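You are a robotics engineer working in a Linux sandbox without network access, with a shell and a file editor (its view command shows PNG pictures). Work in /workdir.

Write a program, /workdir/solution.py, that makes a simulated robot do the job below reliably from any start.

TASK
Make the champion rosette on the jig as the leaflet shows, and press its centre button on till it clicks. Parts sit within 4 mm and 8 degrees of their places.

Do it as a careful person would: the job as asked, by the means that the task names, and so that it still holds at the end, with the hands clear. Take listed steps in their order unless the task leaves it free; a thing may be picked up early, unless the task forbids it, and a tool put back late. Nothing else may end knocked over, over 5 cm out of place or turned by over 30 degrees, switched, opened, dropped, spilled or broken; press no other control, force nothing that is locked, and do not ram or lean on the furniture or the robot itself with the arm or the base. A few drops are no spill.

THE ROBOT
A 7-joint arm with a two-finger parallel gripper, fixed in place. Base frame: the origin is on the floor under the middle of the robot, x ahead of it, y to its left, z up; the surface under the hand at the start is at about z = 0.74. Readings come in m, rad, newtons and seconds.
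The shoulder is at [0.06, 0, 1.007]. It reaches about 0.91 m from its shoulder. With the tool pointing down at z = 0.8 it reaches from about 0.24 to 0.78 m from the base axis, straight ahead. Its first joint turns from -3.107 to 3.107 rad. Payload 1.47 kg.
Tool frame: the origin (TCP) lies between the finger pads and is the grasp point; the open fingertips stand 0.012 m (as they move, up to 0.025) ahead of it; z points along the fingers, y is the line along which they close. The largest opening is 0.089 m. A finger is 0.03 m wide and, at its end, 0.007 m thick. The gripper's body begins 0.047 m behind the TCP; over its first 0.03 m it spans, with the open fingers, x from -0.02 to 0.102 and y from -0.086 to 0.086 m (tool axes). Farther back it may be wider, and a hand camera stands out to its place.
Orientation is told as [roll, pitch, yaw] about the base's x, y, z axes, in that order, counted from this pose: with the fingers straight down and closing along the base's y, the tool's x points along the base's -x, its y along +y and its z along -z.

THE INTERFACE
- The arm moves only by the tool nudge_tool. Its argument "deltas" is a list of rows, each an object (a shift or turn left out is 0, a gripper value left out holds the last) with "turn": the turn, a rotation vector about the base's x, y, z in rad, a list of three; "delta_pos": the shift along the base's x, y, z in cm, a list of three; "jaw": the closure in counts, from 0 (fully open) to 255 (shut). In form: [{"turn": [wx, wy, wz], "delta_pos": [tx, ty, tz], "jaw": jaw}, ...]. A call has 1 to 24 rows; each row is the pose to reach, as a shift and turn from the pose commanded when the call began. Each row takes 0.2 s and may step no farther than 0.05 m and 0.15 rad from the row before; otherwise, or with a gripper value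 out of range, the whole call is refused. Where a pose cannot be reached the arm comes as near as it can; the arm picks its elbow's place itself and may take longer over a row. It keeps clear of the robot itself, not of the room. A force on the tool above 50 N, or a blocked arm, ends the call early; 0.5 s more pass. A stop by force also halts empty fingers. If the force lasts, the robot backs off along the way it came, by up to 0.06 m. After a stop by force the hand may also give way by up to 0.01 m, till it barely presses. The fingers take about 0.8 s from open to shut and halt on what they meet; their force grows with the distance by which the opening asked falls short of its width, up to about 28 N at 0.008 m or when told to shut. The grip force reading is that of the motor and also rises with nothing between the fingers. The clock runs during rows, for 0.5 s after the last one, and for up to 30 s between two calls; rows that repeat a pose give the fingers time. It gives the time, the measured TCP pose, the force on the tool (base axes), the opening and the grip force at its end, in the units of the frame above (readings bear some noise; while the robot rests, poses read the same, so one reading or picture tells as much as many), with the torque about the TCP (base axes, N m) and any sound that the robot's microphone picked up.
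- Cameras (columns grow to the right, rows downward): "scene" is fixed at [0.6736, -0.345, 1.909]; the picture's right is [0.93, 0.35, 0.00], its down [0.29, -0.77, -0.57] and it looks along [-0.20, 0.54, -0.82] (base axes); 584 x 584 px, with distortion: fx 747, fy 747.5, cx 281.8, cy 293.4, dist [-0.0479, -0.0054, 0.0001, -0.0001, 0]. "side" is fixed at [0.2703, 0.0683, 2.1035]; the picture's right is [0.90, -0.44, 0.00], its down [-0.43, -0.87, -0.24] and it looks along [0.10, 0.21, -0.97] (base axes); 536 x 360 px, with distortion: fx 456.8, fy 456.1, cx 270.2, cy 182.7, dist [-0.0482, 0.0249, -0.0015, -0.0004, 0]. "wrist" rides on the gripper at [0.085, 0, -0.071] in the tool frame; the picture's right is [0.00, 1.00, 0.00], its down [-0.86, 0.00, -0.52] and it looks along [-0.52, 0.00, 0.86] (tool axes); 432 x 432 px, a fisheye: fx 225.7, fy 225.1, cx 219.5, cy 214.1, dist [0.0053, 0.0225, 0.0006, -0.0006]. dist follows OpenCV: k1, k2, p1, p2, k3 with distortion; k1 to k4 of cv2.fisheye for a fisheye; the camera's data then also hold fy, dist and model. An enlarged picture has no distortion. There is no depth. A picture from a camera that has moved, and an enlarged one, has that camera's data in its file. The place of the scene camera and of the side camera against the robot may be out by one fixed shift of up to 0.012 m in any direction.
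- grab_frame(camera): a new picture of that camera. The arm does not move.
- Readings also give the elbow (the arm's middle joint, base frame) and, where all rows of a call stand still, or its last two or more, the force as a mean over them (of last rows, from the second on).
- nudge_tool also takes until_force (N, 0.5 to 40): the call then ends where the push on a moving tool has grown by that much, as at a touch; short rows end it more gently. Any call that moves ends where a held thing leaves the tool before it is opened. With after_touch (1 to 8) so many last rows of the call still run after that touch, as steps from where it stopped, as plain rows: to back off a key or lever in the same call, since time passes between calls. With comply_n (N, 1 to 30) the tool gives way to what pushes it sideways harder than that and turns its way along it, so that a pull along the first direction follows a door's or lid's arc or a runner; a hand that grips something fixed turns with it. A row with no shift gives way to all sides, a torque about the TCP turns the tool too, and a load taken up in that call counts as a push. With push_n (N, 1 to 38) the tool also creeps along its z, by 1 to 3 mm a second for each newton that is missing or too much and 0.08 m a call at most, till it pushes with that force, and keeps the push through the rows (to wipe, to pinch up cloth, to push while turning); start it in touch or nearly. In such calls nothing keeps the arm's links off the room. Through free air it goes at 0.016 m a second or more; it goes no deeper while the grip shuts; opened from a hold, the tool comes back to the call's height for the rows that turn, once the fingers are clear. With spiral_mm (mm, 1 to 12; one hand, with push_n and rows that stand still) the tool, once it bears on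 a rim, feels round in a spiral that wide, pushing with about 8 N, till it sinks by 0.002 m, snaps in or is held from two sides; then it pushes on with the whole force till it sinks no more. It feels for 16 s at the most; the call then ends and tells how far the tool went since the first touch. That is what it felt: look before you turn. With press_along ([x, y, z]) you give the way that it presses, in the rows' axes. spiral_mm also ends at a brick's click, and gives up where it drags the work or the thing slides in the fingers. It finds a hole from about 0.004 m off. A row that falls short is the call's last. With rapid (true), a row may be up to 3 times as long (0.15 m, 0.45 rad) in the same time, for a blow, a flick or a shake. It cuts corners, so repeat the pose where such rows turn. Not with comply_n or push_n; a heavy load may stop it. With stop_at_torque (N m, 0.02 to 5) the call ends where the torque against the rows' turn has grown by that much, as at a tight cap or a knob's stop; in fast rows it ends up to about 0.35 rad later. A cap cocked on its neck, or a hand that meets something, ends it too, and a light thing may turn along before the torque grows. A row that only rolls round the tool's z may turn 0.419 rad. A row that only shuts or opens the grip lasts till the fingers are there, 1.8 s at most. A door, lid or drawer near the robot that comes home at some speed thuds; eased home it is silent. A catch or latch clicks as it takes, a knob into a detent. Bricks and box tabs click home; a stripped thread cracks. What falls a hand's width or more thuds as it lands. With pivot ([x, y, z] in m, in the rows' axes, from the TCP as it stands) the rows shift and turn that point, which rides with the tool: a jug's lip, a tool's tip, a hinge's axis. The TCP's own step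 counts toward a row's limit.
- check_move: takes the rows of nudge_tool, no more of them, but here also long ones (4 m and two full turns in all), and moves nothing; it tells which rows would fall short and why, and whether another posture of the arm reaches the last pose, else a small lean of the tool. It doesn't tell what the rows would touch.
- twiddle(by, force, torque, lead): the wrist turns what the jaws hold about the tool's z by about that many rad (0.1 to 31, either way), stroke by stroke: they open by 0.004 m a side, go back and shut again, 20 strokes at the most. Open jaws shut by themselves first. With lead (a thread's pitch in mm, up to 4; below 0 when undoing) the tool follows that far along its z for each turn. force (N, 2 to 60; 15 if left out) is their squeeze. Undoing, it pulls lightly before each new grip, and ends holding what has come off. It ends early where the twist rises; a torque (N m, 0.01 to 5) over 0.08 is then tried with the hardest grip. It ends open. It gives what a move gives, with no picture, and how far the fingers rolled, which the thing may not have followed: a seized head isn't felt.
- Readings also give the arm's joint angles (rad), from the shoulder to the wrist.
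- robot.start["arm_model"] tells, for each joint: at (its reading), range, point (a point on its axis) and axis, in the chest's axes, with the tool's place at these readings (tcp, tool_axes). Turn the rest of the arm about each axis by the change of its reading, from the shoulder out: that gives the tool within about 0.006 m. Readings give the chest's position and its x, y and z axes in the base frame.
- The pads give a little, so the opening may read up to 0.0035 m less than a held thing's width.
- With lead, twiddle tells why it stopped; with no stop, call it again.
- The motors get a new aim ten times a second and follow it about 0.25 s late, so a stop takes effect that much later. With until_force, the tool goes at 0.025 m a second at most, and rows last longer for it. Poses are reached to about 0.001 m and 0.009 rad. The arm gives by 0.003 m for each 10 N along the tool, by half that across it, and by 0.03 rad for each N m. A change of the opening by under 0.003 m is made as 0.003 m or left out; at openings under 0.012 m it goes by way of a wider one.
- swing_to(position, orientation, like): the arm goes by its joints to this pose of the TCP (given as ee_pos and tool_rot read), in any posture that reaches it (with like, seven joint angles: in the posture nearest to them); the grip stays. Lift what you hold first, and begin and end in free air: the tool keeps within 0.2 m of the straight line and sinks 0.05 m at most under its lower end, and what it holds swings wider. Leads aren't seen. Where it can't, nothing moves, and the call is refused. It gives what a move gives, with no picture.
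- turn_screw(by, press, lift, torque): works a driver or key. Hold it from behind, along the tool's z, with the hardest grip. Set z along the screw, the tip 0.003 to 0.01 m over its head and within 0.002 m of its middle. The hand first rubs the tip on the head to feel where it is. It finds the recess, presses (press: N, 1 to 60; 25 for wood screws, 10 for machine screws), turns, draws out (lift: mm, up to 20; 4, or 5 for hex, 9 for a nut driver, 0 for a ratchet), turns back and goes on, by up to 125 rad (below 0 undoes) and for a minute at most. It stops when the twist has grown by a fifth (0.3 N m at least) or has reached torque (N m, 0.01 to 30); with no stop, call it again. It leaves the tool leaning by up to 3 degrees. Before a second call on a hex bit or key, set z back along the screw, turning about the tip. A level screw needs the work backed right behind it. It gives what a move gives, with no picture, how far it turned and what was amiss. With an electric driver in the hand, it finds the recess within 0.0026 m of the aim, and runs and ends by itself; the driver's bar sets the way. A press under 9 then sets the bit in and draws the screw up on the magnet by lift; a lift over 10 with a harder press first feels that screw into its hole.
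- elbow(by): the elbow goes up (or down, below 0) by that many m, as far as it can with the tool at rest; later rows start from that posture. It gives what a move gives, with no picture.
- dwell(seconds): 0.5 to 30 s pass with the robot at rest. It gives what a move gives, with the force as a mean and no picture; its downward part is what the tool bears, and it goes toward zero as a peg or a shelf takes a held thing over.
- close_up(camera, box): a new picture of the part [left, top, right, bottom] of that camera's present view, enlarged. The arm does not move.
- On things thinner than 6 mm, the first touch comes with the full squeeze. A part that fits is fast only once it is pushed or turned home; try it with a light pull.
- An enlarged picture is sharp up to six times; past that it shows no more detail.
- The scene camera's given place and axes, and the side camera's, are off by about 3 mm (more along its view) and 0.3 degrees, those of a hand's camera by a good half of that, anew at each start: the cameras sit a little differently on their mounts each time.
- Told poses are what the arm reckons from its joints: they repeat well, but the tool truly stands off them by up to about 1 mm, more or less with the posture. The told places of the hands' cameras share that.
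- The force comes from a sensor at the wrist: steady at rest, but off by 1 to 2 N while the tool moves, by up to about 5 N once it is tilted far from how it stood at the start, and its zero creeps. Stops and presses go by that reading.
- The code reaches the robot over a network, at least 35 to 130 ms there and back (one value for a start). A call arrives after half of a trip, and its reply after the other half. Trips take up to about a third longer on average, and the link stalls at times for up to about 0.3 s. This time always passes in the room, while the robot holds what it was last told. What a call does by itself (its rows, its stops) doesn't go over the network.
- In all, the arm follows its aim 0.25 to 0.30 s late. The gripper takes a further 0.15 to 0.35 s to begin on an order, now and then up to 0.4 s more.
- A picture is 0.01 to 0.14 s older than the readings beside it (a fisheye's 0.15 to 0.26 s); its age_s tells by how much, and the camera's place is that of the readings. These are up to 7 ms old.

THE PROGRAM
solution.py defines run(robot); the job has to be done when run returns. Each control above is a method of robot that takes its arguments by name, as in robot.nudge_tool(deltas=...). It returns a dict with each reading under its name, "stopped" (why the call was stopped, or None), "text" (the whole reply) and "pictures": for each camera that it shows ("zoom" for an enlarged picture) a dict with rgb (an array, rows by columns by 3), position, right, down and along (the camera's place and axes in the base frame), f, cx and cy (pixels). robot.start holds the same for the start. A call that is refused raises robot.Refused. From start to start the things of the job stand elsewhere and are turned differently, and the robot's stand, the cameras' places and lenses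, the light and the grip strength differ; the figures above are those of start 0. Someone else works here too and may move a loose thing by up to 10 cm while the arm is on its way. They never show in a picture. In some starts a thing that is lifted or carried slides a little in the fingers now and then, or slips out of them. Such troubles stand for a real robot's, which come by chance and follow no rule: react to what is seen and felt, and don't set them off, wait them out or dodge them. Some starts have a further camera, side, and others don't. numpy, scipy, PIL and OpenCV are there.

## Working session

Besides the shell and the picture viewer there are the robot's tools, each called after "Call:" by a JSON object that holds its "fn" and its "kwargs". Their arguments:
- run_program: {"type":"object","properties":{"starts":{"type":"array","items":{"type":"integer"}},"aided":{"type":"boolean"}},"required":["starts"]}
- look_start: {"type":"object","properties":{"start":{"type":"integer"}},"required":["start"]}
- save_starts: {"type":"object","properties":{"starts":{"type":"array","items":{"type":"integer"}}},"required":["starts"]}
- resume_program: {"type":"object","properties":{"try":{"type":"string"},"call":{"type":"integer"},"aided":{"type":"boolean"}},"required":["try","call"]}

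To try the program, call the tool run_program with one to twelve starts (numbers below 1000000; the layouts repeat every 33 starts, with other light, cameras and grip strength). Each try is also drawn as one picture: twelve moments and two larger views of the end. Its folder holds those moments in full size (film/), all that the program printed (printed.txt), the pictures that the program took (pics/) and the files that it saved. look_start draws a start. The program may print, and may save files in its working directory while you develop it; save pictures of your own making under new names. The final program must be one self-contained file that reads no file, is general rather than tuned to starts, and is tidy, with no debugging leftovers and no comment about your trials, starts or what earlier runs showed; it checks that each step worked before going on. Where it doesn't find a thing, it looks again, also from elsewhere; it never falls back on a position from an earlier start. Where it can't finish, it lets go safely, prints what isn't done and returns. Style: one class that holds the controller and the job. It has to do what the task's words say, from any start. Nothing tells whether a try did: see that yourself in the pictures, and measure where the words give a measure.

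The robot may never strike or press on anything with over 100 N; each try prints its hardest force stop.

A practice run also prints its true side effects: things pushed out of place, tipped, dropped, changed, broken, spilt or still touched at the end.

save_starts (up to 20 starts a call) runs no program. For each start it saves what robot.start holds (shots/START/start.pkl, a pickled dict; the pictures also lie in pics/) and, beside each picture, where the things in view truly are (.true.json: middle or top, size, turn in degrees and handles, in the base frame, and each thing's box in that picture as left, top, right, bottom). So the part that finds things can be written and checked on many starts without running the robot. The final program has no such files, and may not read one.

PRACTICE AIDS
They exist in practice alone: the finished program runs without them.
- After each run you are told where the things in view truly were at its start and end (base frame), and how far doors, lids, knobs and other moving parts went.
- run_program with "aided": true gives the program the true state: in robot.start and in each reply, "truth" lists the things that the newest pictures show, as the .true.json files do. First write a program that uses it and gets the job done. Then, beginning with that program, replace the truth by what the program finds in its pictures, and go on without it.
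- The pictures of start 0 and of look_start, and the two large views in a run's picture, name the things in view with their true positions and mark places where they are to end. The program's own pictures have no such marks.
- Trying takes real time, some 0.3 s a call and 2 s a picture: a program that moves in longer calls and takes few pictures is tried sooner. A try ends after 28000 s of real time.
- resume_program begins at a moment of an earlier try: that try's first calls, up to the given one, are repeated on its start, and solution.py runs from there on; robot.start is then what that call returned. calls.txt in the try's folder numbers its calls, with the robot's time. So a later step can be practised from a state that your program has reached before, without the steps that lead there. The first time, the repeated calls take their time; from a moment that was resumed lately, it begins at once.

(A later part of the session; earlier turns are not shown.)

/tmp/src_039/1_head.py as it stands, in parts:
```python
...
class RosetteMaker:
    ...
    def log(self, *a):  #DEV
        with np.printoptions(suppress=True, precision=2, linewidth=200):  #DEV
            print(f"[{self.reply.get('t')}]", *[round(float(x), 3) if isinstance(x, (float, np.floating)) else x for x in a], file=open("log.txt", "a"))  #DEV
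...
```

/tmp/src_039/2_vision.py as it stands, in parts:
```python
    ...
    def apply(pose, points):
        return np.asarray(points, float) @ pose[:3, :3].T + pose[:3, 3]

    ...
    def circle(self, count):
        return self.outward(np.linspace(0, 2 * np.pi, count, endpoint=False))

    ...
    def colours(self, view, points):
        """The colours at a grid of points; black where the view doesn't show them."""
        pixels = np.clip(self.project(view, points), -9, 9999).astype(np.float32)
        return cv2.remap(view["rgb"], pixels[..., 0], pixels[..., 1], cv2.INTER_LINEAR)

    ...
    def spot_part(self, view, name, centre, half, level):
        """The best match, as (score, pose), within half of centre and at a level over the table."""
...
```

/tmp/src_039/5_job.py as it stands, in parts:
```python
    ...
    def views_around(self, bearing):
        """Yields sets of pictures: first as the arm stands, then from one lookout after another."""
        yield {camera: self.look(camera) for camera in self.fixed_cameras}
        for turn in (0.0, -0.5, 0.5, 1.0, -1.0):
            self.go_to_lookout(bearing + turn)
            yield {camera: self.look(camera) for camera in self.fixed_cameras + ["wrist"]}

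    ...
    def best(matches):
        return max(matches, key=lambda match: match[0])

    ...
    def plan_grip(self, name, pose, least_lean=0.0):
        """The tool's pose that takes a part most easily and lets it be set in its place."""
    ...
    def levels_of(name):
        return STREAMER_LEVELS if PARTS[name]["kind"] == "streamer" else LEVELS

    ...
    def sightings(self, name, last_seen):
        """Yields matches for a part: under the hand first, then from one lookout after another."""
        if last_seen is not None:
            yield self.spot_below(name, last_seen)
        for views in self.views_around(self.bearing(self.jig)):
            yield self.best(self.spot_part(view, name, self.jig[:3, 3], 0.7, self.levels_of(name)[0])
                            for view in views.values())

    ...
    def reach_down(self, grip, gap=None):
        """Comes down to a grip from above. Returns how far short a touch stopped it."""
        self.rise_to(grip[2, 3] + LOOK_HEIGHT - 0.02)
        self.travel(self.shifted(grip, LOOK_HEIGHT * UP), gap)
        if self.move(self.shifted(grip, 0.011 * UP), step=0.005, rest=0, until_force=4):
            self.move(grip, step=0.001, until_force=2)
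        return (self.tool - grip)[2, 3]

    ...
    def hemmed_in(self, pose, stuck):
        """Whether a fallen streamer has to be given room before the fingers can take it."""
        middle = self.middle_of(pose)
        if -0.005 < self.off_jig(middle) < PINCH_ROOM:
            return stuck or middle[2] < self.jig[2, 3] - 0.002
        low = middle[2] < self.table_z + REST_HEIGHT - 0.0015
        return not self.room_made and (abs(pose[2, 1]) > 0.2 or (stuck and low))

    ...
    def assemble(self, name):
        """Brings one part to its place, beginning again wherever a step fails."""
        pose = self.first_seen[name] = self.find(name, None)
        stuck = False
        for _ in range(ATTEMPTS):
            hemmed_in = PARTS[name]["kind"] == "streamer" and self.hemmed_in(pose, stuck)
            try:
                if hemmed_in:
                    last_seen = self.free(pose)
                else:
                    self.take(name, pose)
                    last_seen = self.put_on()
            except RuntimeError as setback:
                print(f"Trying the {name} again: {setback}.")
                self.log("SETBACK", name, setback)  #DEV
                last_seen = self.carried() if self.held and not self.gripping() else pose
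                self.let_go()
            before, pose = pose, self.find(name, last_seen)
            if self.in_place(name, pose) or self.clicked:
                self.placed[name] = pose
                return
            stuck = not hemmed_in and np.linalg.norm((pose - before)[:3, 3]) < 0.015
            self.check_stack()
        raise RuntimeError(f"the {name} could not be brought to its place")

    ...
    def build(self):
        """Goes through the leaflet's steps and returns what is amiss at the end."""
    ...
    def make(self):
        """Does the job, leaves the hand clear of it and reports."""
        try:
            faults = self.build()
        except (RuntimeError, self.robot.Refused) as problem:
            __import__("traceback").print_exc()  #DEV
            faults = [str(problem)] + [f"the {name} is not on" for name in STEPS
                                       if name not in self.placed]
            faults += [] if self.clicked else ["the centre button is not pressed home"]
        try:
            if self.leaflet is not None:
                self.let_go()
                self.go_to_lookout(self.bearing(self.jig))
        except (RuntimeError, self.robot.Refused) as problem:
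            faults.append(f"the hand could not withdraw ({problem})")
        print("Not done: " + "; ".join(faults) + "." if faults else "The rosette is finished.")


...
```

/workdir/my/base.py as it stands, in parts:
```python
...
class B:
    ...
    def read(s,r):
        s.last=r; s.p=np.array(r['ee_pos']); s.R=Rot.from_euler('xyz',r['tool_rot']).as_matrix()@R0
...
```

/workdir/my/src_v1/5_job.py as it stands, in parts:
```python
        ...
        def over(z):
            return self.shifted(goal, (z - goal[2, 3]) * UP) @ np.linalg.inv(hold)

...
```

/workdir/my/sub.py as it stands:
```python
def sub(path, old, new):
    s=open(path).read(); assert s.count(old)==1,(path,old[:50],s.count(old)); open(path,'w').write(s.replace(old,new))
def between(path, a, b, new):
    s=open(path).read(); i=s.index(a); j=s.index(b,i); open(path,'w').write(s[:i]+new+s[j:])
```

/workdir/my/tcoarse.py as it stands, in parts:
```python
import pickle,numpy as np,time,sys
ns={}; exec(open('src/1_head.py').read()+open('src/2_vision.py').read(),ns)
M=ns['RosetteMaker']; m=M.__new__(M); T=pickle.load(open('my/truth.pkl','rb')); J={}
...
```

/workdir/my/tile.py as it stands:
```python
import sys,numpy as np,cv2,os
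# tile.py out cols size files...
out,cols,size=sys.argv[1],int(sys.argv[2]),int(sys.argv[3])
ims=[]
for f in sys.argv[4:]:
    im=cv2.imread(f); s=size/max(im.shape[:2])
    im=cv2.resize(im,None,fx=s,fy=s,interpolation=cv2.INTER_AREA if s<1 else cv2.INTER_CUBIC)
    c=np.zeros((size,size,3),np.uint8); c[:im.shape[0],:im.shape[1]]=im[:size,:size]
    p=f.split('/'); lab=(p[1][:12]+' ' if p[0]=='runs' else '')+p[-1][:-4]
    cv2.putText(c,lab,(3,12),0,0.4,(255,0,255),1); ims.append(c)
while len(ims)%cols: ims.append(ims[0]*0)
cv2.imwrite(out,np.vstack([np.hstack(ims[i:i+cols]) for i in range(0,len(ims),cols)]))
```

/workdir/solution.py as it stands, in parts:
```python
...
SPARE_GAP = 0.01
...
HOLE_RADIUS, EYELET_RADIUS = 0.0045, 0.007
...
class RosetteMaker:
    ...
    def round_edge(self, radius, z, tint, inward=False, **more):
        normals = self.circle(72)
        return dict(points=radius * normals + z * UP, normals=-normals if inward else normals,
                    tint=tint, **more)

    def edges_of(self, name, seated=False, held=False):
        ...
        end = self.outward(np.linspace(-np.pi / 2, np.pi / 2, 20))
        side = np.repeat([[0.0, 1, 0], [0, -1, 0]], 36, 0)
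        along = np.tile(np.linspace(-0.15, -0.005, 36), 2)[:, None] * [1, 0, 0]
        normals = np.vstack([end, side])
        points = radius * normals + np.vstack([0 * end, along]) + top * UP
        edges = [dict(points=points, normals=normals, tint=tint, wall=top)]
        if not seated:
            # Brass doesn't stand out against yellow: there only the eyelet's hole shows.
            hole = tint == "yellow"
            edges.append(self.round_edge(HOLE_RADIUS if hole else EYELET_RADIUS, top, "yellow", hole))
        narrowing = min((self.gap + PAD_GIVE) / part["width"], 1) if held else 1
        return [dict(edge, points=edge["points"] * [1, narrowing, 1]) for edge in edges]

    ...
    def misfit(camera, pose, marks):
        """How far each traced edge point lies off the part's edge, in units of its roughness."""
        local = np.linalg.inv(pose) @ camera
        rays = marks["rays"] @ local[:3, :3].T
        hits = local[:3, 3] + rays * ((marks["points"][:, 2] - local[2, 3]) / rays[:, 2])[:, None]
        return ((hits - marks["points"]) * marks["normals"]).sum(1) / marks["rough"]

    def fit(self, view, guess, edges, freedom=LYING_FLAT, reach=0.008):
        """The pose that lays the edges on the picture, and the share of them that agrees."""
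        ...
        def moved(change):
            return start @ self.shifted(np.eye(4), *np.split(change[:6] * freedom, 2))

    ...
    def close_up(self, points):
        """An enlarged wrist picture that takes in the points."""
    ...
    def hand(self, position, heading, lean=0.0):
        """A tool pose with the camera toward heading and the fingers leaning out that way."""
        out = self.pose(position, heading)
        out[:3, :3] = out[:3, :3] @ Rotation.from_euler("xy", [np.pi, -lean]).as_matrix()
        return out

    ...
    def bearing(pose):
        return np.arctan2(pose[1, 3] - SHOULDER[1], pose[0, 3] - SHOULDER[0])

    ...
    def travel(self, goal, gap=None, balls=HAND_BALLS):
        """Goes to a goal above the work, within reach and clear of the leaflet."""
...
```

```bash
cd /workdir && for s in 213 1016 1005; do echo == $s; grep "TAIL\|DRAG\|PLACE\|SETBACK\|ROOM\|SLID\|flat" runs/039_start$s/log.txt | cut -c1-110 | awk '/TAIL/{printf "%s ", $NF; next} {print}'; echo; done
```

```text
== 213
[63.8]  PLACE backing disc [  0.37  -0.25  -0.03  -0.     0.   -13.04]
[94.8]  PLACE red streamer [ 0.45  0.3  -0.05  0.    0.    0.15]
[126.1]  PLACE yellow streamer [ 0.37  0.09 -0.05  0.   -0.01  0.26]
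[156.7]  PLACE blue streamer [-0.31 -0.08 -0.03  0.   -0.01  0.66]
0.1 0.4 0.7 [188.2]  PLACE blue frill [ 0.31 -0.38  0.   -0.    0.   26.39]
0.1 0.5 0.8 [219.0]  PLACE red frill [ 0.26 -0.39 -0.   -0.    0.   34.41]
0.0 0.4 0.7 [251.7]  PLACE yellow frill [ 1.42  0.26 -0.03  0.    0.   43.18]
-0.1 0.3 0.4 [310.8]  PLACE centre button [ 0.55  0.63 -0.02  0.    0.   -0.  ]
[327.7]  PLACE centre button [ 0.86 -0.83 -0.13  0.   -0.01 -0.  ]
-1.2 -0.7 -0.6 
== 1016
[62.9]  PLACE backing disc [ -0.41   0.09  -0.02  -0.     0.   -69.82]
[93.8]  PLACE red streamer [ 0.78 -0.52 -0.05  0.    0.   -0.13]
[116.6] SETBACK yellow streamer the yellow streamer is not in the fingers
[119.9]  PLACE yellow streamer [ 16.73 289.31  -7.74   0.     0.01 -24.28]
[122.8]  PLACE red streamer [ 0.32 -0.96 -0.12  0.   -0.   -0.18]
[135.3]  ROOM [0.2, -0.3, 0.0] None
[151.8]  PLACE yellow streamer [ 29.37 316.84  -5.54   0.     0.01 -24.21]
[155.5]  PLACE red streamer [-0.11 -0.55 -0.18  0.   -0.   -0.15]
[183.5]  PLACE yellow streamer [ 0.51 -0.37 -0.03  0.   -0.01 -0.43]
[213.8]  PLACE blue streamer [ 0.34 -0.3   0.02 -0.   -0.01 -0.88]
0.0 -0.6 -1.0 [245.0]  PLACE blue frill [  0.59   0.03   0.03  -0.     0.   -22.09]
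1.1 -0.4 0.9 [274.7]  PLACE red frill [  0.38  -0.27   0.02  -0.     0.   -17.39]
2.3 0.8 3.4 [285.4]  DRAG 2.1 [1.3, -1.1, 2.8]
[288.3]  PLACE red frill [  0.16  -0.59   0.01   0.     0.   -17.39]
1.6 -0.7 2.0 [319.6]  PLACE yellow frill [-0.31 -0.37  0.02  0.    0.   -3.01]
1.5 -0.8 1.9 [350.8]  PLACE centre button [0.39 0.26 0.05 0.   0.   0.  ]
[368.8]  PLACE centre button [ 0.17  0.25 -0.04  0.   -0.   -2.  ]
1.9 -0.3 2.4 
== 1005
[66.9]  PLACE backing disc [  0.06  -0.12  -0.03  -0.     0.   -12.98]
[99.0]  PLACE red streamer [-0.03 -0.34 -0.06 -0.   -0.    0.04]
[131.8]  PLACE yellow streamer [-0.06 -0.23 -0.04  0.   -0.01 -0.16]
[163.5]  PLACE blue streamer [ 0.04  0.55 -0.02 -0.   -0.01 -0.09]
0.4 0.0 -0.3 [195.0]  PLACE blue frill [-0.21 -0.13  0.02 -0.   -0.   26.45]
0.1 -0.2 -0.7 [263.6]  PLACE red frill [-0.13 -0.76  0.03 -0.    0.   34.24]
0.2 0.1 -0.2 [297.0]  PLACE yellow frill [ 0.14 -0.03 -0.01 -0.    0.   43.12]
0.2 0.0 -0.4 [313.4] SETBACK centre button the centre button is not in the fingers
[319.3]  PLACE centre button [ 105.17 -475.79  -33.49   -0.      0.   -140.94]
[324.1]  PLACE yellow frill [ 0.16 -0.12  0.02 -0.    0.   43.12]
[353.3]  PLACE centre button [-0.02  0.04 -0.    0.    0.    1.  ]
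[372.0]  PLACE centre button [-0.04 -0.74 -0.08 -0.   -0.01  1.  ]
0.0 -0.2 -0.6 
```

```bash
cd /workdir && awk '/centre button spotted/{f=1} /press 6/{f=0} f' runs/039_start213/log.txt | grep -v "  fit" | cut -c1-170; echo; awk '/red frill spotted/{f=1} /yellow frill spotted/{f=0} f' runs/039_start1005/log.txt | grep -v "  fit" | cut -c1-170; grep "TAIL" runs/039_start240/log.txt | awk '{printf "%s ", $NF}'; echo; grep -h STARTED runs/0[23]9_*/log.txt | awk '{print $3,$4,$5}' | sort | uniq -c | awk '$4>0'
```

```text
[253.9] centre button spotted 0.759 [ 694.8  -452.66  739.6 ]
[258.3]  near centre button [0.75] [-4.5  0.   0. ]
[258.3]   measure centre button  {'centre': [0.689, -0.453, 0.747], 'yaw': 124.0, 'tilt': 0, 'foot_top_z': [0.74, 0.753]}
[267.5]  take gap 41.5 18.6 [0.5, 0.3, 0.0] lean 16.1 turn -9.885
[267.5]   measure centre button held {'centre': [0.689, -0.453, 0.747], 'yaw': 124.0, 'tilt': 0, 'foot_top_z': [0.74, 0.754]}
[274.5]   measure centre button held {'centre': [0.611, -0.05, 0.802], 'yaw': -91.0, 'tilt': 0, 'foot_top_z': [0.796, 0.809]}
[276.4]   measure centre button held {'centre': [0.612, -0.05, 0.79], 'yaw': -91.0, 'tilt': 0, 'foot_top_z': [0.783, 0.796]}
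[280.0]   tap centre button [-0.52  0.03 -0.51] [0.4, 0.2, 0.2] True [ 1.11 -0.64 -0.  ]
[280.8]   measure centre button held {'centre': [0.612, -0.049, 0.789], 'yaw': -91.0, 'tilt': 1, 'foot_top_z': [0.782, 0.796]}
[284.4]   tap centre button [ 0.04  0.44 -0.71] [0.4, 0.0, 0.2] True [-1.11  0.79 -0.  ]
[285.2]   measure centre button held {'centre': [0.612, -0.051, 0.789], 'yaw': -91.0, 'tilt': 1, 'foot_top_z': [0.782, 0.796]}
[288.8]   tap centre button [-0.68 -0.79 -0.63] [0.1, 0.2, 0.4] True [-0.97 -0.59  0.  ]
[289.6]   measure centre button held {'centre': [0.612, -0.05, 0.789], 'yaw': -91.0, 'tilt': 1, 'foot_top_z': [0.782, 0.796]}
[293.2]   tap centre button [ 0.26  0.17 -0.88] [0.4, 0.2, -0.1] True [ 0.83 -0.49 -0.  ]
[294.0]   measure centre button held {'centre': [0.612, -0.05, 0.79], 'yaw': -91.0, 'tilt': 1, 'foot_top_z': [0.782, 0.797]}
[297.7]   tap centre button [-0.36 -0.04 -0.78] [0.6, 0.0, 0.1] True [-1.02  0.18 -0.  ]
[298.5]   measure centre button held {'centre': [0.612, -0.051, 0.789], 'yaw': -91.0, 'tilt': 1, 'foot_top_z': [0.782, 0.796]}
[302.1]   tap centre button [-0.13 -0.06 -1.06] [0.3, 0.2, 0.3] True [-0.13 -0.64  0.  ]
[303.1]   measure centre button held {'centre': [0.612, -0.05, 0.79], 'yaw': -91.0, 'tilt': 0, 'foot_top_z': [0.783, 0.797]}
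[307.4]   tap centre button [-0.65  0.52 -4.55] [0.4, 0.1, -0.2] False [-0.38  0.63 -0.  ]
[307.4]   measure centre button held {'centre': [0.611, -0.05, 0.782], 'yaw': -91.0, 'tilt': 0, 'foot_top_z': [0.775, 0.789]}
[307.4]   STARTED centre button 6
[307.4]   lowered [ 0.39  0.68  1.42 -0.23  0.45  0.13] [0.4, 0.1, -0.2] False
[310.8]   measure centre button  {'centre': [0.611, -0.05, 0.781], 'yaw': -90.0, 'tilt': 0, 'foot_top_z': [0.774, 0.787]}
[310.8]  PLACE centre button [ 0.55  0.63 -0.02  0.    0.   -0.  ]

[197.3] red frill spotted 1.0 [ 465.1  -270.26  740.  ]
[200.3]  near red frill [0.95] [-3. -3.  0.]
[200.3]   measure red frill  {'centre': [0.461, -0.274, 0.748], 'yaw': -172.0, 'tilt': 0, 'foot_top_z': [0.74, 0.755]}
[209.3]  take gap 23.7 13.5 [0.1, 0.2, -0.5] lean 0.243 turn 0.166
[209.3]   measure red frill held {'centre': [0.461, -0.275, 0.748], 'yaw': -172.0, 'tilt': 0, 'foot_top_z': [0.74, 0.755]}
[214.4]   measure red frill held {'centre': [0.609, -0.05, 0.804], 'yaw': -138.0, 'tilt': 0, 'foot_top_z': [0.796, 0.812]}
[216.5]   measure red frill held {'centre': [0.61, -0.05, 0.791], 'yaw': -138.0, 'tilt': 0, 'foot_top_z': [0.783, 0.798]}
[220.2]   tap red frill [-0.11 -0.39 -0.19] [0.2, 0.2, 0.2] True [-0.88  0.03 -0.  ]
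[221.1]   measure red frill held {'centre': [0.61, -0.051, 0.79], 'yaw': -138.0, 'tilt': 1, 'foot_top_z': [0.782, 0.798]}
[224.9]   tap red frill [ 0.06  0.69 -0.28] [-0.1, 0.5, 0.4] True [ 1.1  0.4 -0. ]
[225.8]   measure red frill held {'centre': [0.609, -0.05, 0.79], 'yaw': -138.0, 'tilt': 1, 'foot_top_z': [0.781, 0.798]}
[229.7]   tap red frill [ 0.05 -0.37 -0.01] [0.1, 0.5, 0.2] True [ 0.19 -1.1  -0.  ]
[230.6]   measure red frill held {'centre': [0.61, -0.051, 0.79], 'yaw': -138.0, 'tilt': 1, 'foot_top_z': [0.781, 0.799]}
[234.1]   tap red frill [ 0.01  0.22 -0.11] [0.4, 0.1, 0.4] True [-0.21  0.24 -0.  ]
[234.9]   measure red frill held {'centre': [0.61, -0.051, 0.79], 'yaw': -138.0, 'tilt': 0, 'foot_top_z': [0.782, 0.798]}
[238.5]   tap red frill [ 0.33  0.19 -0.03] [0.2, 0.1, 0.0] True [ 1.1  -0.57 -0.  ]
[239.3]   measure red frill held {'centre': [0.61, -0.05, 0.79], 'yaw': -138.0, 'tilt': 1, 'foot_top_z': [0.781, 0.798]}
[243.2]   tap red frill [ 0.12  0.02 -0.15] [0.4, 0.5, 0.1] True [-0.28 -0.47  0.  ]
[244.0]   measure red frill held {'centre': [0.61, -0.051, 0.79], 'yaw': -138.0, 'tilt': 0, 'foot_top_z': [0.782, 0.798]}
[247.8]   tap red frill [ 0.15 -0.34 -0.46] [0.3, 0.2, 0.3] True [-0.15  0.53 -0.  ]
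[248.7]   measure red frill held {'centre': [0.61, -0.05, 0.79], 'yaw': -138.0, 'tilt': 1, 'foot_top_z': [0.782, 0.798]}
[252.5]   tap red frill [ 0.62 -0.09 -0.34] [0.2, 0.0, -0.1] True [-0.65 -1.1   0.  ]
[253.3]   measure red frill held {'centre': [0.61, -0.051, 0.79], 'yaw': -138.0, 'tilt': 1, 'foot_top_z': [0.781, 0.799]}
[257.9]   tap red frill [ 0.79 -0.55 -4.63] [0.5, -0.3, -0.4] False [-1.1 -1.1  0. ]
[257.9]   measure red frill held {'centre': [0.61, -0.05, 0.782], 'yaw': -138.0, 'tilt': 1, 'foot_top_z': [0.773, 0.791]}
[257.9]   STARTED red frill 8
[260.5]   lowered [-0.77 -0.42 -0.53 -0.21  0.05  0.04] [0.3, 0.3, -0.3] False
[263.6]   measure red frill  {'centre': [0.61, -0.051, 0.771], 'yaw': -138.0, 'tilt': 0, 'foot_top_z': [0.764, 0.779]}
[263.6]  PLACE red frill [-0.13 -0.76  0.03 -0.    0.   34.24]
[265.8]  TAIL red streamer 0.729 0.0 0.2
[265.8]  TAIL yellow streamer 0.84 0.0 0.1
[265.8]  TAIL blue streamer 0.672 0.0 -0.2
0.0 -0.2 0.1 0.3 -0.3 0.5 0.0 -0.7 0.1 0.1 -1.0 0.1 -2.3 0.1 0.5 
      1 blue streamer 1
      1 centre button 1
      1 centre button 6
      2 red frill 1
      2 red frill 2
      1 red frill 8
      1 yellow frill 1
```

```bash
cd /workdir && python3 - <<'E'
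import glob,re,numpy as np
for pat in ('017','029','039'):
    out=[]
    for f in sorted(glob.glob(f'runs/{pat}_*/log.txt')):
        s=open(f).read()
        if ' press ' not in s: continue
        a,b=s.split(' press ',1)
        A=re.findall(r'TAIL.* (\S+)\n',a)[-3:]; B=re.findall(r'TAIL.* (\S+)\n',b)[:3]
        if len(A)==3==len(B): out.append(np.round(np.float64(B)-np.float64(A),1).tolist())
    print(pat,out)
E
```

```text
017 [[0.5, 0.4, 0.3], [0.5, 0.5, 0.5], [-0.4, -0.3, -0.4], [-1.3, -1.6, -1.4], [-0.4, -0.1, -0.4], [-1.9, 0.0, -0.4], [0.3, 0.5, 0.5], [-0.2, -0.1, -0.2], [0.8, 0.3, 0.4], [0.4, 0.3, 0.3], [0.3, 0.5, 0.4]]
029 [[0.5, 0.3, 0.2], [-1.0, -1.6, -1.4], [0.3, 1.9, 1.2], [-1.2, -1.3, -0.9], [0.2, 0.6, 0.3], [0.1, -0.1, -0.3], [0.3, 0.6, 0.5], [-0.5, -1.4, -0.8], [-1.0, -0.8, -0.6], [-0.7, -0.7, -0.2]]
039 [[0.7, 0.0, 0.8], [-0.6, -0.3, -0.3], [-0.2, -0.2, -0.2], [0.4, 0.5, 0.5], [-1.1, -1.0, -1.0], [0.1, -0.1, -0.2], [-2.4, 1.1, 0.4], [0.5, 0.9, 0.6]]
```

```bash
cd /workdir && python3 - <<'E'
import sys; sys.path.insert(0,'my')
from sub import *
J='src/5_job.py'
sub(J,'        stuck = False\n','        misses = 0\n')
sub(J,'self.hemmed_in(pose, stuck)\n','self.hemmed_in(pose, misses > 1)\n')
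sub(J,'''            stuck = not hemmed_in and np.linalg.norm((pose - before)[:3, 3]) < 0.015
''','''            moved = hemmed_in or np.linalg.norm((pose - before)[:3, 3]) > 0.015
            misses = 0 if moved else misses + 1
''')
sub(J,'''            faults = self.build()
        except (RuntimeError, self.robot.Refused) as problem:''','''            faults = self.build()
        except (RuntimeError, ValueError, self.robot.Refused) as problem:''')
E
./build.sh final; awk 'length>100{print FILENAME": "FNR": "length": "$0}' solution.py; python3 -m pyflakes solution.py 2>&1 | head; python3 - <<'E'
import re
s=open('/workdir/solution.py').read()
for n in sorted(set(re.findall(r'\b[A-Z][A-Z_]{2,}\b',s))):
    if len(re.findall(r'\b'+n+r'\b',s))<2: print('unused',n)
for n in re.findall(r'def (\w+)',s):
    if len(re.findall(r'\b'+n+r'\b',s))<2: print('unused',n)
print([l for l in s.split('\n') if re.search('DEV|truth|log\\b|pickle|open\\(',l)])
print(re.findall(r'.*\n\n\n\n.*',s), re.findall(r'.* +\n',s))
E
```

```text
1334 solution.py
solution.py: 215: 101:         return np.stack([view["f"] * x + view["cx"], view.get("fy", view["f"]) * y + view["cy"]], -1)
solution.py: 389: 101:         return dict(red=r - g, yellow=g - b, blue=b - r, white=colours.min(-1), ink=-g, line=g)[tint]
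solution.py: 423: 102:             edges.append(self.round_edge(HOLE_RADIUS if hole else EYELET_RADIUS, top, "yellow", hole))
solution.py: 502: 102:             return self.misfit(view["camera"], moved(change), marks) - 0.5 * change[6 + marks["edge"]]
solution.py: 506: 101:             return np.concatenate([0.6 * slack * np.sign(off) * np.sqrt(np.log1p(off ** 2)), change])
solution.py: 517: 101:         """The button's pose turned so that x is up for its horse, and how well the horse matches."""
solution.py: 790: 101:         view = self.close_up(self.apply(self.jig, np.vstack([1.08 * points, 0.04 * self.circle(8)])))
solution.py: 936: 101:             yield self.best(self.spot_part(view, name, self.jig[:3, 3], 0.7, self.levels_of(name)[0])
solution.py: 967: 104:         return self.reply["grasp_force"] > 1.0 and "left the tool" not in str(self.reply.get("stopped"))
solution.py: 1021: 103:         if not flat and self.reach_down(self.plan_grip(name, pose), part["width"] + SPARE_GAP) < 0.005:
solution.py: 1124: 101:         """Eases the rest 3 cm away from the jig by its crossbar, which the red streamer lay over."""
solution.py: 1186: 104:             self.travel(self.hand(self.apply(self.jig, (-0.01, 0, 0.09)), self.bearing(self.jig)), 0.05)
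python3.13: No module named pyflakes
unused BORDER_CONSTANT
unused MORPH_CLOSE
unused TM_CCOEFF_NORMED
unused TM_SQDIFF
unused __init__
unused run
[]
[] []
```

```bash
cd /workdir && python3 - <<'E'
import sys; sys.path.insert(0,'my')
from sub import *
V,F,J='src/2_vision.py',__import__('glob').glob('src/3_*.py')[0],'src/5_job.py'
sub(V,'''        return np.stack([view["f"] * x + view["cx"], view.get("fy", view["f"]) * y + view["cy"]], -1)''',
'''        focal = (view["f"], view.get("fy", view["f"]))
        return np.stack([x, y], -1) * focal + (view["cx"], view["cy"])''')
sub(F,'''        return dict(red=r - g, yellow=g - b, blue=b - r, white=colours.min(-1), ink=-g, line=g)[tint]''',
'''        shades = dict(red=r - g, yellow=g - b, blue=b - r, white=colours.min(-1), ink=-g, line=g)
        return shades[tint]''')
sub(F,'''            hole = tint == "yellow"
            edges.append(self.round_edge(HOLE_RADIUS if hole else EYELET_RADIUS, top, "yellow", hole))''',
'''            rim = HOLE_RADIUS if tint == "yellow" else EYELET_RADIUS
            edges.append(self.round_edge(rim, top, "yellow", inward=tint == "yellow"))''')
sub(F,'''            return self.misfit(view["camera"], moved(change), marks) - 0.5 * change[6 + marks["edge"]]''',
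'''            widening = 0.5 * change[6 + marks["edge"]]
            return self.misfit(view["camera"], moved(change), marks) - widening''')
sub(F,'''            return np.concatenate([0.6 * slack * np.sign(off) * np.sqrt(np.log1p(off ** 2)), change])''',
'''            return np.append(0.6 * slack * np.sign(off) * np.sqrt(np.log1p(off ** 2)), change)''')
sub(F,'''"""The button's pose turned so that x is up for its horse, and how well the horse matches."""''','''"""The button's pose turned so that x is up for its horse, and how well that matches."""''')
sub(J,'''        view = self.close_up(self.apply(self.jig, np.vstack([1.08 * points, 0.04 * self.circle(8)])))
        seen, share = self.fit(view, self.jig, ring + [dict(points=points, normals=normals,
                                                            tint="line", rough=0.3)], reach=0.002)''',
'''        fan = dict(points=points, normals=normals, tint="line", rough=0.3)
        extent = np.vstack([1.08 * points, 0.04 * self.circle(8)])
        view = self.close_up(self.apply(self.jig, extent))
        seen, share = self.fit(view, self.jig, ring + [fan], reach=0.002)''')
sub(J,'''        for views in self.views_around(self.bearing(self.jig)):
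            yield self.best(self.spot_part(view, name, self.jig[:3, 3], 0.7, self.levels_of(name)[0])''',
'''        level = self.levels_of(name)[0]
        for views in self.views_around(self.bearing(self.jig)):
            yield self.best(self.spot_part(view, name, self.jig[:3, 3], 0.7, level)''')
sub(J,'''        return self.reply["grasp_force"] > 1.0 and "left the tool" not in str(self.reply.get("stopped"))''',
'''        lost = "left the tool" in str(self.reply.get("stopped"))
        return self.reply["grasp_force"] > 1.0 and not lost''')
sub(J,'''        if not flat and self.reach_down(self.plan_grip(name, pose), part["width"] + SPARE_GAP) < 0.005:''',
'''        opening = part["width"] + SPARE_GAP
        if not flat and self.reach_down(self.plan_grip(name, pose), opening) < 0.005:''')
sub(J,'''"""Eases the rest 3 cm away from the jig by its crossbar, which the red streamer lay over."""''','''"""Eases the rest 3 cm away from the jig by the crossbar that the red streamer lay over."""''')
sub(J,'''            self.travel(self.hand(self.apply(self.jig, (-0.01, 0, 0.09)), self.bearing(self.jig)), 0.05)''',
'''            above = self.apply(self.jig, (-0.01, 0, 0.09))
            self.travel(self.hand(above, self.bearing(self.jig)), 0.05)''')
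E
./build.sh final; awk 'length>100' solution.py
```

```text
1342 solution.py
```

Call:
{"fn": "run_program", "kwargs": {"starts": [300,301,302,303,304,305,308,310,311,314,315,318]}}

```text
start 300: the program ran to its end; ended at 297 s after 228 calls; force stops 0; side effects: none; picture: runs/040_start300/film.png
truly, at the start (base frame, m): backing disc middle [0.295, 0.634, 0.755], turned -139.0 degrees; red streamer middle [0.135, 0.45, 0.753], turned -63.0 degrees; yellow streamer middle [0.11, 0.499, 0.753], turned -63.0 degrees; blue streamer middle [0.16, 0.401, 0.753], turned -63.0 degrees; blue frill middle [0.546, 0.293, 0.749], turned 93.0 degrees; red frill middle [0.413, 0.17, 0.748], turned 170.0 degrees; yellow frill middle [0.582, 0.097, 0.746], turned 148.0 degrees; centre button middle [0.694, 0.253, 0.747], turned -12.0 degrees
truly, at the end (base frame, m): red streamer middle [0.334, 0.366, 0.757], turned -65.0 degrees; yellow streamer middle [0.367, 0.333, 0.758], turned -25.0 degrees; blue streamer middle [0.347, 0.346, 0.759], turned -45.0 degrees; blue frill middle [0.397, 0.396, 0.769], turned 106.0 degrees; red frill middle [0.396, 0.396, 0.771], turned -171.0 degrees; yellow frill middle [0.396, 0.396, 0.773], turned -177.0 degrees; centre button middle [0.396, 0.396, 0.779], turned -45.0 degrees; rosette leaflet middle [0.578, 0.597, 0.873], turned -51.0 degrees; streamer rest middle [0.129, 0.447, 0.746], turned -63.0 degrees
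The rosette is finished.

start 301: the program ran to its end; ended at 299 s after 228 calls; force stops 0; side effects: none; picture: runs/040_start301/film.png
truly, at the start (base frame, m): backing disc middle [0.081, 0.382, 0.755], turned 49.0 degrees; red streamer middle [0.136, 0.552, 0.753], turned -22.0 degrees; yellow streamer middle [0.085, 0.572, 0.753], turned -22.0 degrees; blue streamer middle [0.187, 0.532, 0.753], turned -22.0 degrees; blue frill middle [0.499, 0.302, 0.749], turned -51.0 degrees; red frill middle [0.348, 0.17, 0.748], turned -174.0 degrees; yellow frill middle [0.532, 0.097, 0.746], turned -83.0 degrees; centre button middle [0.626, 0.261, 0.747], turned -51.0 degrees; rosette leaflet middle [0.582, 0.581, 0.873], turned -32.0 degrees
truly, at the end (base frame, m): red streamer middle [0.298, 0.402, 0.757], turned -64.0 degrees; yellow streamer middle [0.332, 0.369, 0.758], turned -24.0 degrees; blue streamer middle [0.312, 0.381, 0.759], turned -44.0 degrees; blue frill middle [0.36, 0.431, 0.769], turned -39.0 degrees; red frill middle [0.36, 0.431, 0.771], turned -159.0 degrees; yellow frill middle [0.36, 0.432, 0.773], turned -49.0 degrees; centre button middle [0.36, 0.431, 0.779], turned -46.0 degrees; rosette leaflet middle [0.582, 0.581, 0.873], turned -32.0 degrees; streamer rest middle [0.134, 0.547, 0.746], turned -22.0 degrees
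The rosette is finished.

start 302: the program ran to its end; ended at 325 s after 247 calls; force stops 0; side effects: none; picture: runs/040_start302/film.png
truly, at the start (base frame, m): backing disc middle [0.362, 0.779, 0.755], turned -98.0 degrees; red streamer middle [0.209, 0.595, 0.753], turned -72.0 degrees; yellow streamer middle [0.192, 0.647, 0.753], turned -72.0 degrees; blue streamer middle [0.226, 0.543, 0.753], turned -72.0 degrees; blue frill middle [0.596, 0.439, 0.749], turned 134.0 degrees; red frill middle [0.468, 0.299, 0.748], turned -151.0 degrees; yellow frill middle [0.569, 0.223, 0.746], turned 173.0 degrees; centre button middle [0.692, 0.291, 0.747], turned 97.0 degrees
truly, at the end (base frame, m): red streamer middle [0.403, 0.509, 0.757], turned -66.0 degrees; yellow streamer middle [0.436, 0.475, 0.758], turned -26.0 degrees; blue streamer middle [0.417, 0.489, 0.759], turned -46.0 degrees; blue frill middle [0.467, 0.537, 0.769], turned 122.0 degrees; red frill middle [0.467, 0.538, 0.771], turned -143.0 degrees; yellow frill middle [0.467, 0.537, 0.773], turned -166.0 degrees; centre button middle [0.467, 0.537, 0.779], turned -45.0 degrees; streamer rest middle [0.204, 0.593, 0.746], turned -72.0 degrees
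The rosette is finished.

start 303: the program ran to its end; ended at 298 s after 228 calls; force stops 0; side effects: none; picture: runs/040_start303/film.png
truly, at the start (base frame, m): backing disc middle [0.222, 0.651, 0.755], turned 113.0 degrees; red streamer middle [0.024, 0.574, 0.753], turned -64.0 degrees; yellow streamer middle [0.0, 0.623, 0.753], turned -64.0 degrees; blue streamer middle [0.048, 0.524, 0.753], turned -64.0 degrees; blue frill middle [0.627, 0.388, 0.749], turned -139.0 degrees; red frill middle [0.329, 0.206, 0.748], turned 39.0 degrees; yellow frill middle [0.412, 0.298, 0.746], turned 171.0 degrees; centre button middle [0.554, 0.188, 0.747], turned -118.0 degrees
truly, at the end (base frame, m): red streamer middle [0.263, 0.437, 0.757], turned -65.0 degrees; yellow streamer middle [0.296, 0.404, 0.758], turned -25.0 degrees; blue streamer middle [0.277, 0.417, 0.759], turned -44.0 degrees; blue frill middle [0.325, 0.466, 0.769], turned -99.0 degrees; red frill middle [0.326, 0.467, 0.771], turned 77.0 degrees; yellow frill middle [0.326, 0.466, 0.773], turned -155.0 degrees; centre button middle [0.325, 0.466, 0.779], turned -45.0 degrees; rosette leaflet middle [0.454, 0.726, 0.873], turned -41.0 degrees; streamer rest middle [0.019, 0.571, 0.746], turned -64.0 degrees
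The rosette is finished.

start 304: the program ran to its end; ended at 313 s after 229 calls; force stops 0; side effects: none; picture: runs/040_start304/film.png
truly, at the start (base frame, m): backing disc middle [0.07, 0.737, 0.755], turned -66.0 degrees; red streamer middle [0.19, 0.606, 0.753], turned -56.0 degrees; yellow streamer middle [0.159, 0.652, 0.753], turned -56.0 degrees; blue streamer middle [0.22, 0.56, 0.753], turned -56.0 degrees; blue frill middle [0.626, 0.422, 0.749], turned -153.0 degrees; red frill middle [0.723, 0.246, 0.748], turned 43.0 degrees; yellow frill middle [0.526, 0.315, 0.746], turned 66.0 degrees; centre button middle [0.446, 0.2, 0.747], turned 38.0 degrees
truly, at the end (base frame, m): red streamer middle [0.369, 0.472, 0.757], turned -65.0 degrees; yellow streamer middle [0.402, 0.44, 0.758], turned -25.0 degrees; blue streamer middle [0.382, 0.453, 0.759], turned -45.0 degrees; blue frill middle [0.431, 0.502, 0.769], turned -145.0 degrees; red frill middle [0.431, 0.501, 0.771], turned 67.0 degrees; yellow frill middle [0.432, 0.501, 0.773], turned 77.0 degrees; centre button middle [0.431, 0.502, 0.779], turned -45.0 degrees; streamer rest middle [0.185, 0.603, 0.746], turned -56.0 degrees
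The rosette is finished.

start 305: the program ran to its end; ended at 311 s after 234 calls; force stops 0; side effects: none; picture: runs/040_start305/film.png
truly, at the start (base frame, m): backing disc middle [0.104, 0.446, 0.755], turned -33.0 degrees; red streamer middle [0.202, 0.644, 0.753], turned -24.0 degrees; yellow streamer middle [0.151, 0.666, 0.753], turned -24.0 degrees; blue streamer middle [0.252, 0.622, 0.753], turned -24.0 degrees; blue frill middle [0.567, 0.326, 0.749], turned -75.0 degrees; red frill middle [0.391, 0.203, 0.748], turned -26.0 degrees; yellow frill middle [0.56, 0.081, 0.746], turned 180.0 degrees; centre button middle [0.599, 0.178, 0.747], turned 109.0 degrees
truly, at the end (base frame, m): red streamer middle [0.333, 0.437, 0.757], turned -64.0 degrees; yellow streamer middle [0.367, 0.404, 0.758], turned -24.0 degrees; blue streamer middle [0.348, 0.417, 0.759], turned -44.0 degrees; blue frill middle [0.395, 0.467, 0.769], turned -62.0 degrees; red frill middle [0.396, 0.467, 0.771], turned -13.0 degrees; yellow frill middle [0.396, 0.467, 0.773], turned -153.0 degrees; centre button middle [0.395, 0.466, 0.779], turned -46.0 degrees; rosette leaflet middle [0.614, 0.607, 0.873], turned -52.0 degrees; streamer rest middle [0.199, 0.639, 0.746], turned -24.0 degrees
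The rosette is finished.

start 308: the program ran to its end; ended at 308 s after 238 calls; force stops 0; side effects: none; picture: runs/040_start308/film.png
truly, at the start (base frame, m): backing disc middle [0.344, 0.615, 0.755], turned 41.0 degrees; red streamer middle [0.185, 0.54, 0.753], turned -33.0 degrees; yellow streamer middle [0.139, 0.57, 0.753], turned -33.0 degrees; blue streamer middle [0.231, 0.51, 0.753], turned -33.0 degrees; blue frill middle [0.615, 0.31, 0.749], turned -100.0 degrees; red frill middle [0.447, 0.235, 0.748], turned -168.0 degrees; yellow frill middle [0.813, 0.197, 0.746], turned 123.0 degrees; centre button middle [0.622, 0.131, 0.747], turned 149.0 degrees; streamer rest middle [0.182, 0.536, 0.746], turned -33.0 degrees
truly, at the end (base frame, m): red streamer middle [0.403, 0.438, 0.757], turned -66.0 degrees; yellow streamer middle [0.437, 0.404, 0.758], turned -25.0 degrees; blue streamer middle [0.418, 0.417, 0.759], turned -45.0 degrees; blue frill middle [0.467, 0.467, 0.769], turned -85.0 degrees; red frill middle [0.467, 0.466, 0.771], turned -157.0 degrees; yellow frill middle [0.467, 0.467, 0.773], turned 150.0 degrees; centre button middle [0.467, 0.466, 0.779], turned -50.0 degrees; streamer rest middle [0.182, 0.536, 0.746], turned -33.0 degrees
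The rosette is finished.

start 310: the program ran to its end; ended at 318 s after 249 calls; force stops 0; side effects: none; picture: runs/040_start310/film.png
truly, at the start (base frame, m): backing disc middle [0.327, 0.756, 0.755], turned -142.0 degrees; red streamer middle [0.171, 0.643, 0.753], turned -38.0 degrees; yellow streamer middle [0.127, 0.677, 0.753], turned -38.0 degrees; blue streamer middle [0.214, 0.609, 0.753], turned -38.0 degrees; blue frill middle [0.616, 0.441, 0.749], turned 47.0 degrees; red frill middle [0.463, 0.334, 0.748], turned 82.0 degrees; yellow frill middle [0.676, 0.298, 0.746], turned 22.0 degrees; centre button middle [0.544, 0.236, 0.747], turned -115.0 degrees; streamer rest middle [0.167, 0.639, 0.746], turned -38.0 degrees
truly, at the end (base frame, m): red streamer middle [0.37, 0.544, 0.757], turned -65.0 degrees; yellow streamer middle [0.403, 0.51, 0.758], turned -25.0 degrees; blue streamer middle [0.383, 0.524, 0.759], turned -45.0 degrees; blue frill middle [0.432, 0.573, 0.769], turned 56.0 degrees; red frill middle [0.432, 0.573, 0.771], turned 87.0 degrees; yellow frill middle [0.432, 0.573, 0.773], turned 20.0 degrees; centre button middle [0.432, 0.573, 0.779], turned -43.0 degrees; streamer rest middle [0.167, 0.639, 0.746], turned -38.0 degrees
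Trying the yellow frill again: stopped in row 10: the held thing left the tool; the commanded pose is now the measured one.
The rosette is finished.

start 311: the program ran to its end; ended at 349 s after 244 calls; force stops 0; side effects: none; picture: runs/040_start311/film.png
truly, at the start (base frame, m): backing disc middle [0.414, 0.559, 0.755], turned 144.0 degrees; red streamer middle [0.192, 0.497, 0.753], turned -29.0 degrees; yellow streamer middle [0.144, 0.523, 0.753], turned -29.0 degrees; blue streamer middle [0.241, 0.471, 0.753], turned -29.0 degrees; blue frill middle [0.646, 0.293, 0.749], turned 7.0 degrees; red frill middle [0.501, 0.122, 0.748], turned 138.0 degrees; yellow frill middle [0.635, 0.092, 0.746], turned -45.0 degrees; centre button middle [0.726, 0.196, 0.747], turned 149.0 degrees
truly, at the end (base frame, m): red streamer middle [0.404, 0.367, 0.757], turned -65.0 degrees; yellow streamer middle [0.438, 0.333, 0.758], turned -24.0 degrees; blue streamer middle [0.419, 0.346, 0.759], turned -44.0 degrees; blue frill middle [0.467, 0.396, 0.769], turned 25.0 degrees; red frill middle [0.468, 0.397, 0.771], turned 168.0 degrees; yellow frill middle [0.467, 0.396, 0.773], turned -9.0 degrees; centre button middle [0.466, 0.396, 0.779], turned -45.0 degrees; streamer rest middle [0.189, 0.492, 0.746], turned -28.0 degrees; rosette leaflet middle [0.713, 0.549, 0.873], turned -47.0 degrees
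Trying the blue streamer again: the blue streamer is not in the fingers.
The rosette is finished.

start 314: the program ran to its end; ended at 323 s after 247 calls; force stops 0; side effects: none; picture: runs/040_start314/film.png
truly, at the start (base frame, m): backing disc middle [0.251, 0.641, 0.755], turned -23.0 degrees; red streamer middle [0.049, 0.539, 0.753], turned -74.0 degrees; yellow streamer middle [0.034, 0.592, 0.753], turned -74.0 degrees; blue streamer middle [0.064, 0.486, 0.753], turned -74.0 degrees; blue frill middle [0.459, 0.367, 0.749], turned 130.0 degrees; red frill middle [0.342, 0.21, 0.748], turned -65.0 degrees; yellow frill middle [0.576, 0.213, 0.746], turned 3.0 degrees; centre button middle [0.517, 0.135, 0.747], turned -55.0 degrees; streamer rest middle [0.043, 0.538, 0.746], turned -74.0 degrees
truly, at the end (base frame, m): red streamer middle [0.262, 0.438, 0.757], turned -65.0 degrees; yellow streamer middle [0.295, 0.404, 0.758], turned -25.0 degrees; blue streamer middle [0.277, 0.416, 0.759], turned -44.0 degrees; blue frill middle [0.325, 0.467, 0.769], turned 166.0 degrees; red frill middle [0.324, 0.467, 0.771], turned -29.0 degrees; yellow frill middle [0.324, 0.467, 0.773], turned 56.0 degrees; centre button middle [0.325, 0.467, 0.779], turned -45.0 degrees; rosette leaflet middle [0.439, 0.731, 0.873], turned -56.0 degrees; streamer rest middle [0.043, 0.538, 0.746], turned -74.0 degrees
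The rosette is finished.

start 315: the program ran to its end; ended at 308 s after 245 calls; force stops 0; side effects: none; picture: runs/040_start315/film.png
truly, at the start (base frame, m): backing disc middle [0.328, 0.342, 0.755], turned 22.0 degrees; red streamer middle [0.313, 0.683, 0.753], turned -40.0 degrees; yellow streamer middle [0.27, 0.719, 0.753], turned -40.0 degrees; blue streamer middle [0.355, 0.648, 0.753], turned -40.0 degrees; blue frill middle [0.604, 0.335, 0.749], turned 34.0 degrees; red frill middle [0.472, 0.263, 0.748], turned -125.0 degrees; yellow frill middle [0.688, 0.186, 0.746], turned 33.0 degrees; centre button middle [0.518, 0.173, 0.747], turned 43.0 degrees; streamer rest middle [0.309, 0.679, 0.746], turned -40.0 degrees
truly, at the end (base frame, m): red streamer middle [0.439, 0.472, 0.757], turned -64.0 degrees; yellow streamer middle [0.473, 0.44, 0.758], turned -25.0 degrees; blue streamer middle [0.453, 0.453, 0.759], turned -44.0 degrees; blue frill middle [0.502, 0.503, 0.769], turned 46.0 degrees; red frill middle [0.502, 0.503, 0.771], turned -112.0 degrees; yellow frill middle [0.502, 0.503, 0.773], turned 62.0 degrees; centre button middle [0.502, 0.503, 0.779], turned -46.0 degrees; streamer rest middle [0.309, 0.679, 0.746], turned -40.0 degrees
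The rosette is finished.

start 318: the program ran to its end; ended at 369 s after 281 calls; force stops 0; side effects: none; picture: runs/040_start318/film.png
truly, at the start (base frame, m): backing disc middle [0.208, 0.346, 0.755], turned -144.0 degrees; red streamer middle [0.164, 0.624, 0.753], turned -69.0 degrees; yellow streamer middle [0.144, 0.675, 0.753], turned -69.0 degrees; blue streamer middle [0.185, 0.573, 0.753], turned -69.0 degrees; blue frill middle [0.525, 0.377, 0.749], turned 118.0 degrees; red frill middle [0.667, 0.191, 0.748], turned -60.0 degrees; yellow frill middle [0.39, 0.279, 0.746], turned 62.0 degrees; centre button middle [0.457, 0.214, 0.747], turned -12.0 degrees; streamer rest middle [0.159, 0.622, 0.746], turned -69.0 degrees
truly, at the end (base frame, m): red streamer middle [0.333, 0.507, 0.757], turned -64.0 degrees; yellow streamer middle [0.366, 0.474, 0.758], turned -25.0 degrees; blue streamer middle [0.348, 0.487, 0.759], turned -44.0 degrees; blue frill middle [0.396, 0.537, 0.769], turned 124.0 degrees; red frill middle [0.396, 0.537, 0.771], turned -32.0 degrees; yellow frill middle [0.396, 0.537, 0.773], turned 66.0 degrees; centre button middle [0.396, 0.537, 0.779], turned -44.0 degrees; streamer rest middle [0.148, 0.651, 0.746], turned -69.0 degrees
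Trying the blue streamer again: the blue streamer is not in the fingers.
Trying the blue streamer again: the blue streamer is not in the fingers.
The rosette is finished.
```

```bash
cd /workdir; cp -r src /tmp/src_040; cp solution.py my/solution_040.py; tail -22 runs/040_start308/calls.txt; ls runs/040_start308/pics/*.png | tail -8; python3 my/tile.py /tmp/a.png 3 450 $(ls runs/040_start308/pics/*.png | tail -6)
```

```text
217 279.7 s nudge_tool
218 280.4 s nudge_tool
219 282.9 s nudge_tool
220 283.0 s close_up
221 284.6 s nudge_tool
222 286.0 s nudge_tool
223 286.0 s close_up
224 288.5 s nudge_tool
225 290.1 s nudge_tool
226 292.6 s nudge_tool
227 293.8 s nudge_tool
228 294.9 s nudge_tool
229 296.1 s nudge_tool
230 297.3 s nudge_tool
231 298.9 s nudge_tool
232 300.7 s nudge_tool
233 302.7 s nudge_tool
234 302.7 s close_up
235 304.9 s nudge_tool
236 304.9 s grab_frame
237 306.1 s nudge_tool
238 308.1 s nudge_tool
runs/040_start308/pics/236_zoom.png
runs/040_start308/pics/239_zoom.png
runs/040_start308/pics/241_zoom.png
runs/040_start308/pics/246_zoom.png
runs/040_start308/pics/251_zoom.png
runs/040_start308/pics/254_zoom.png
runs/040_start308/pics/266_zoom.png
runs/040_start308/pics/268_wrist.png
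```

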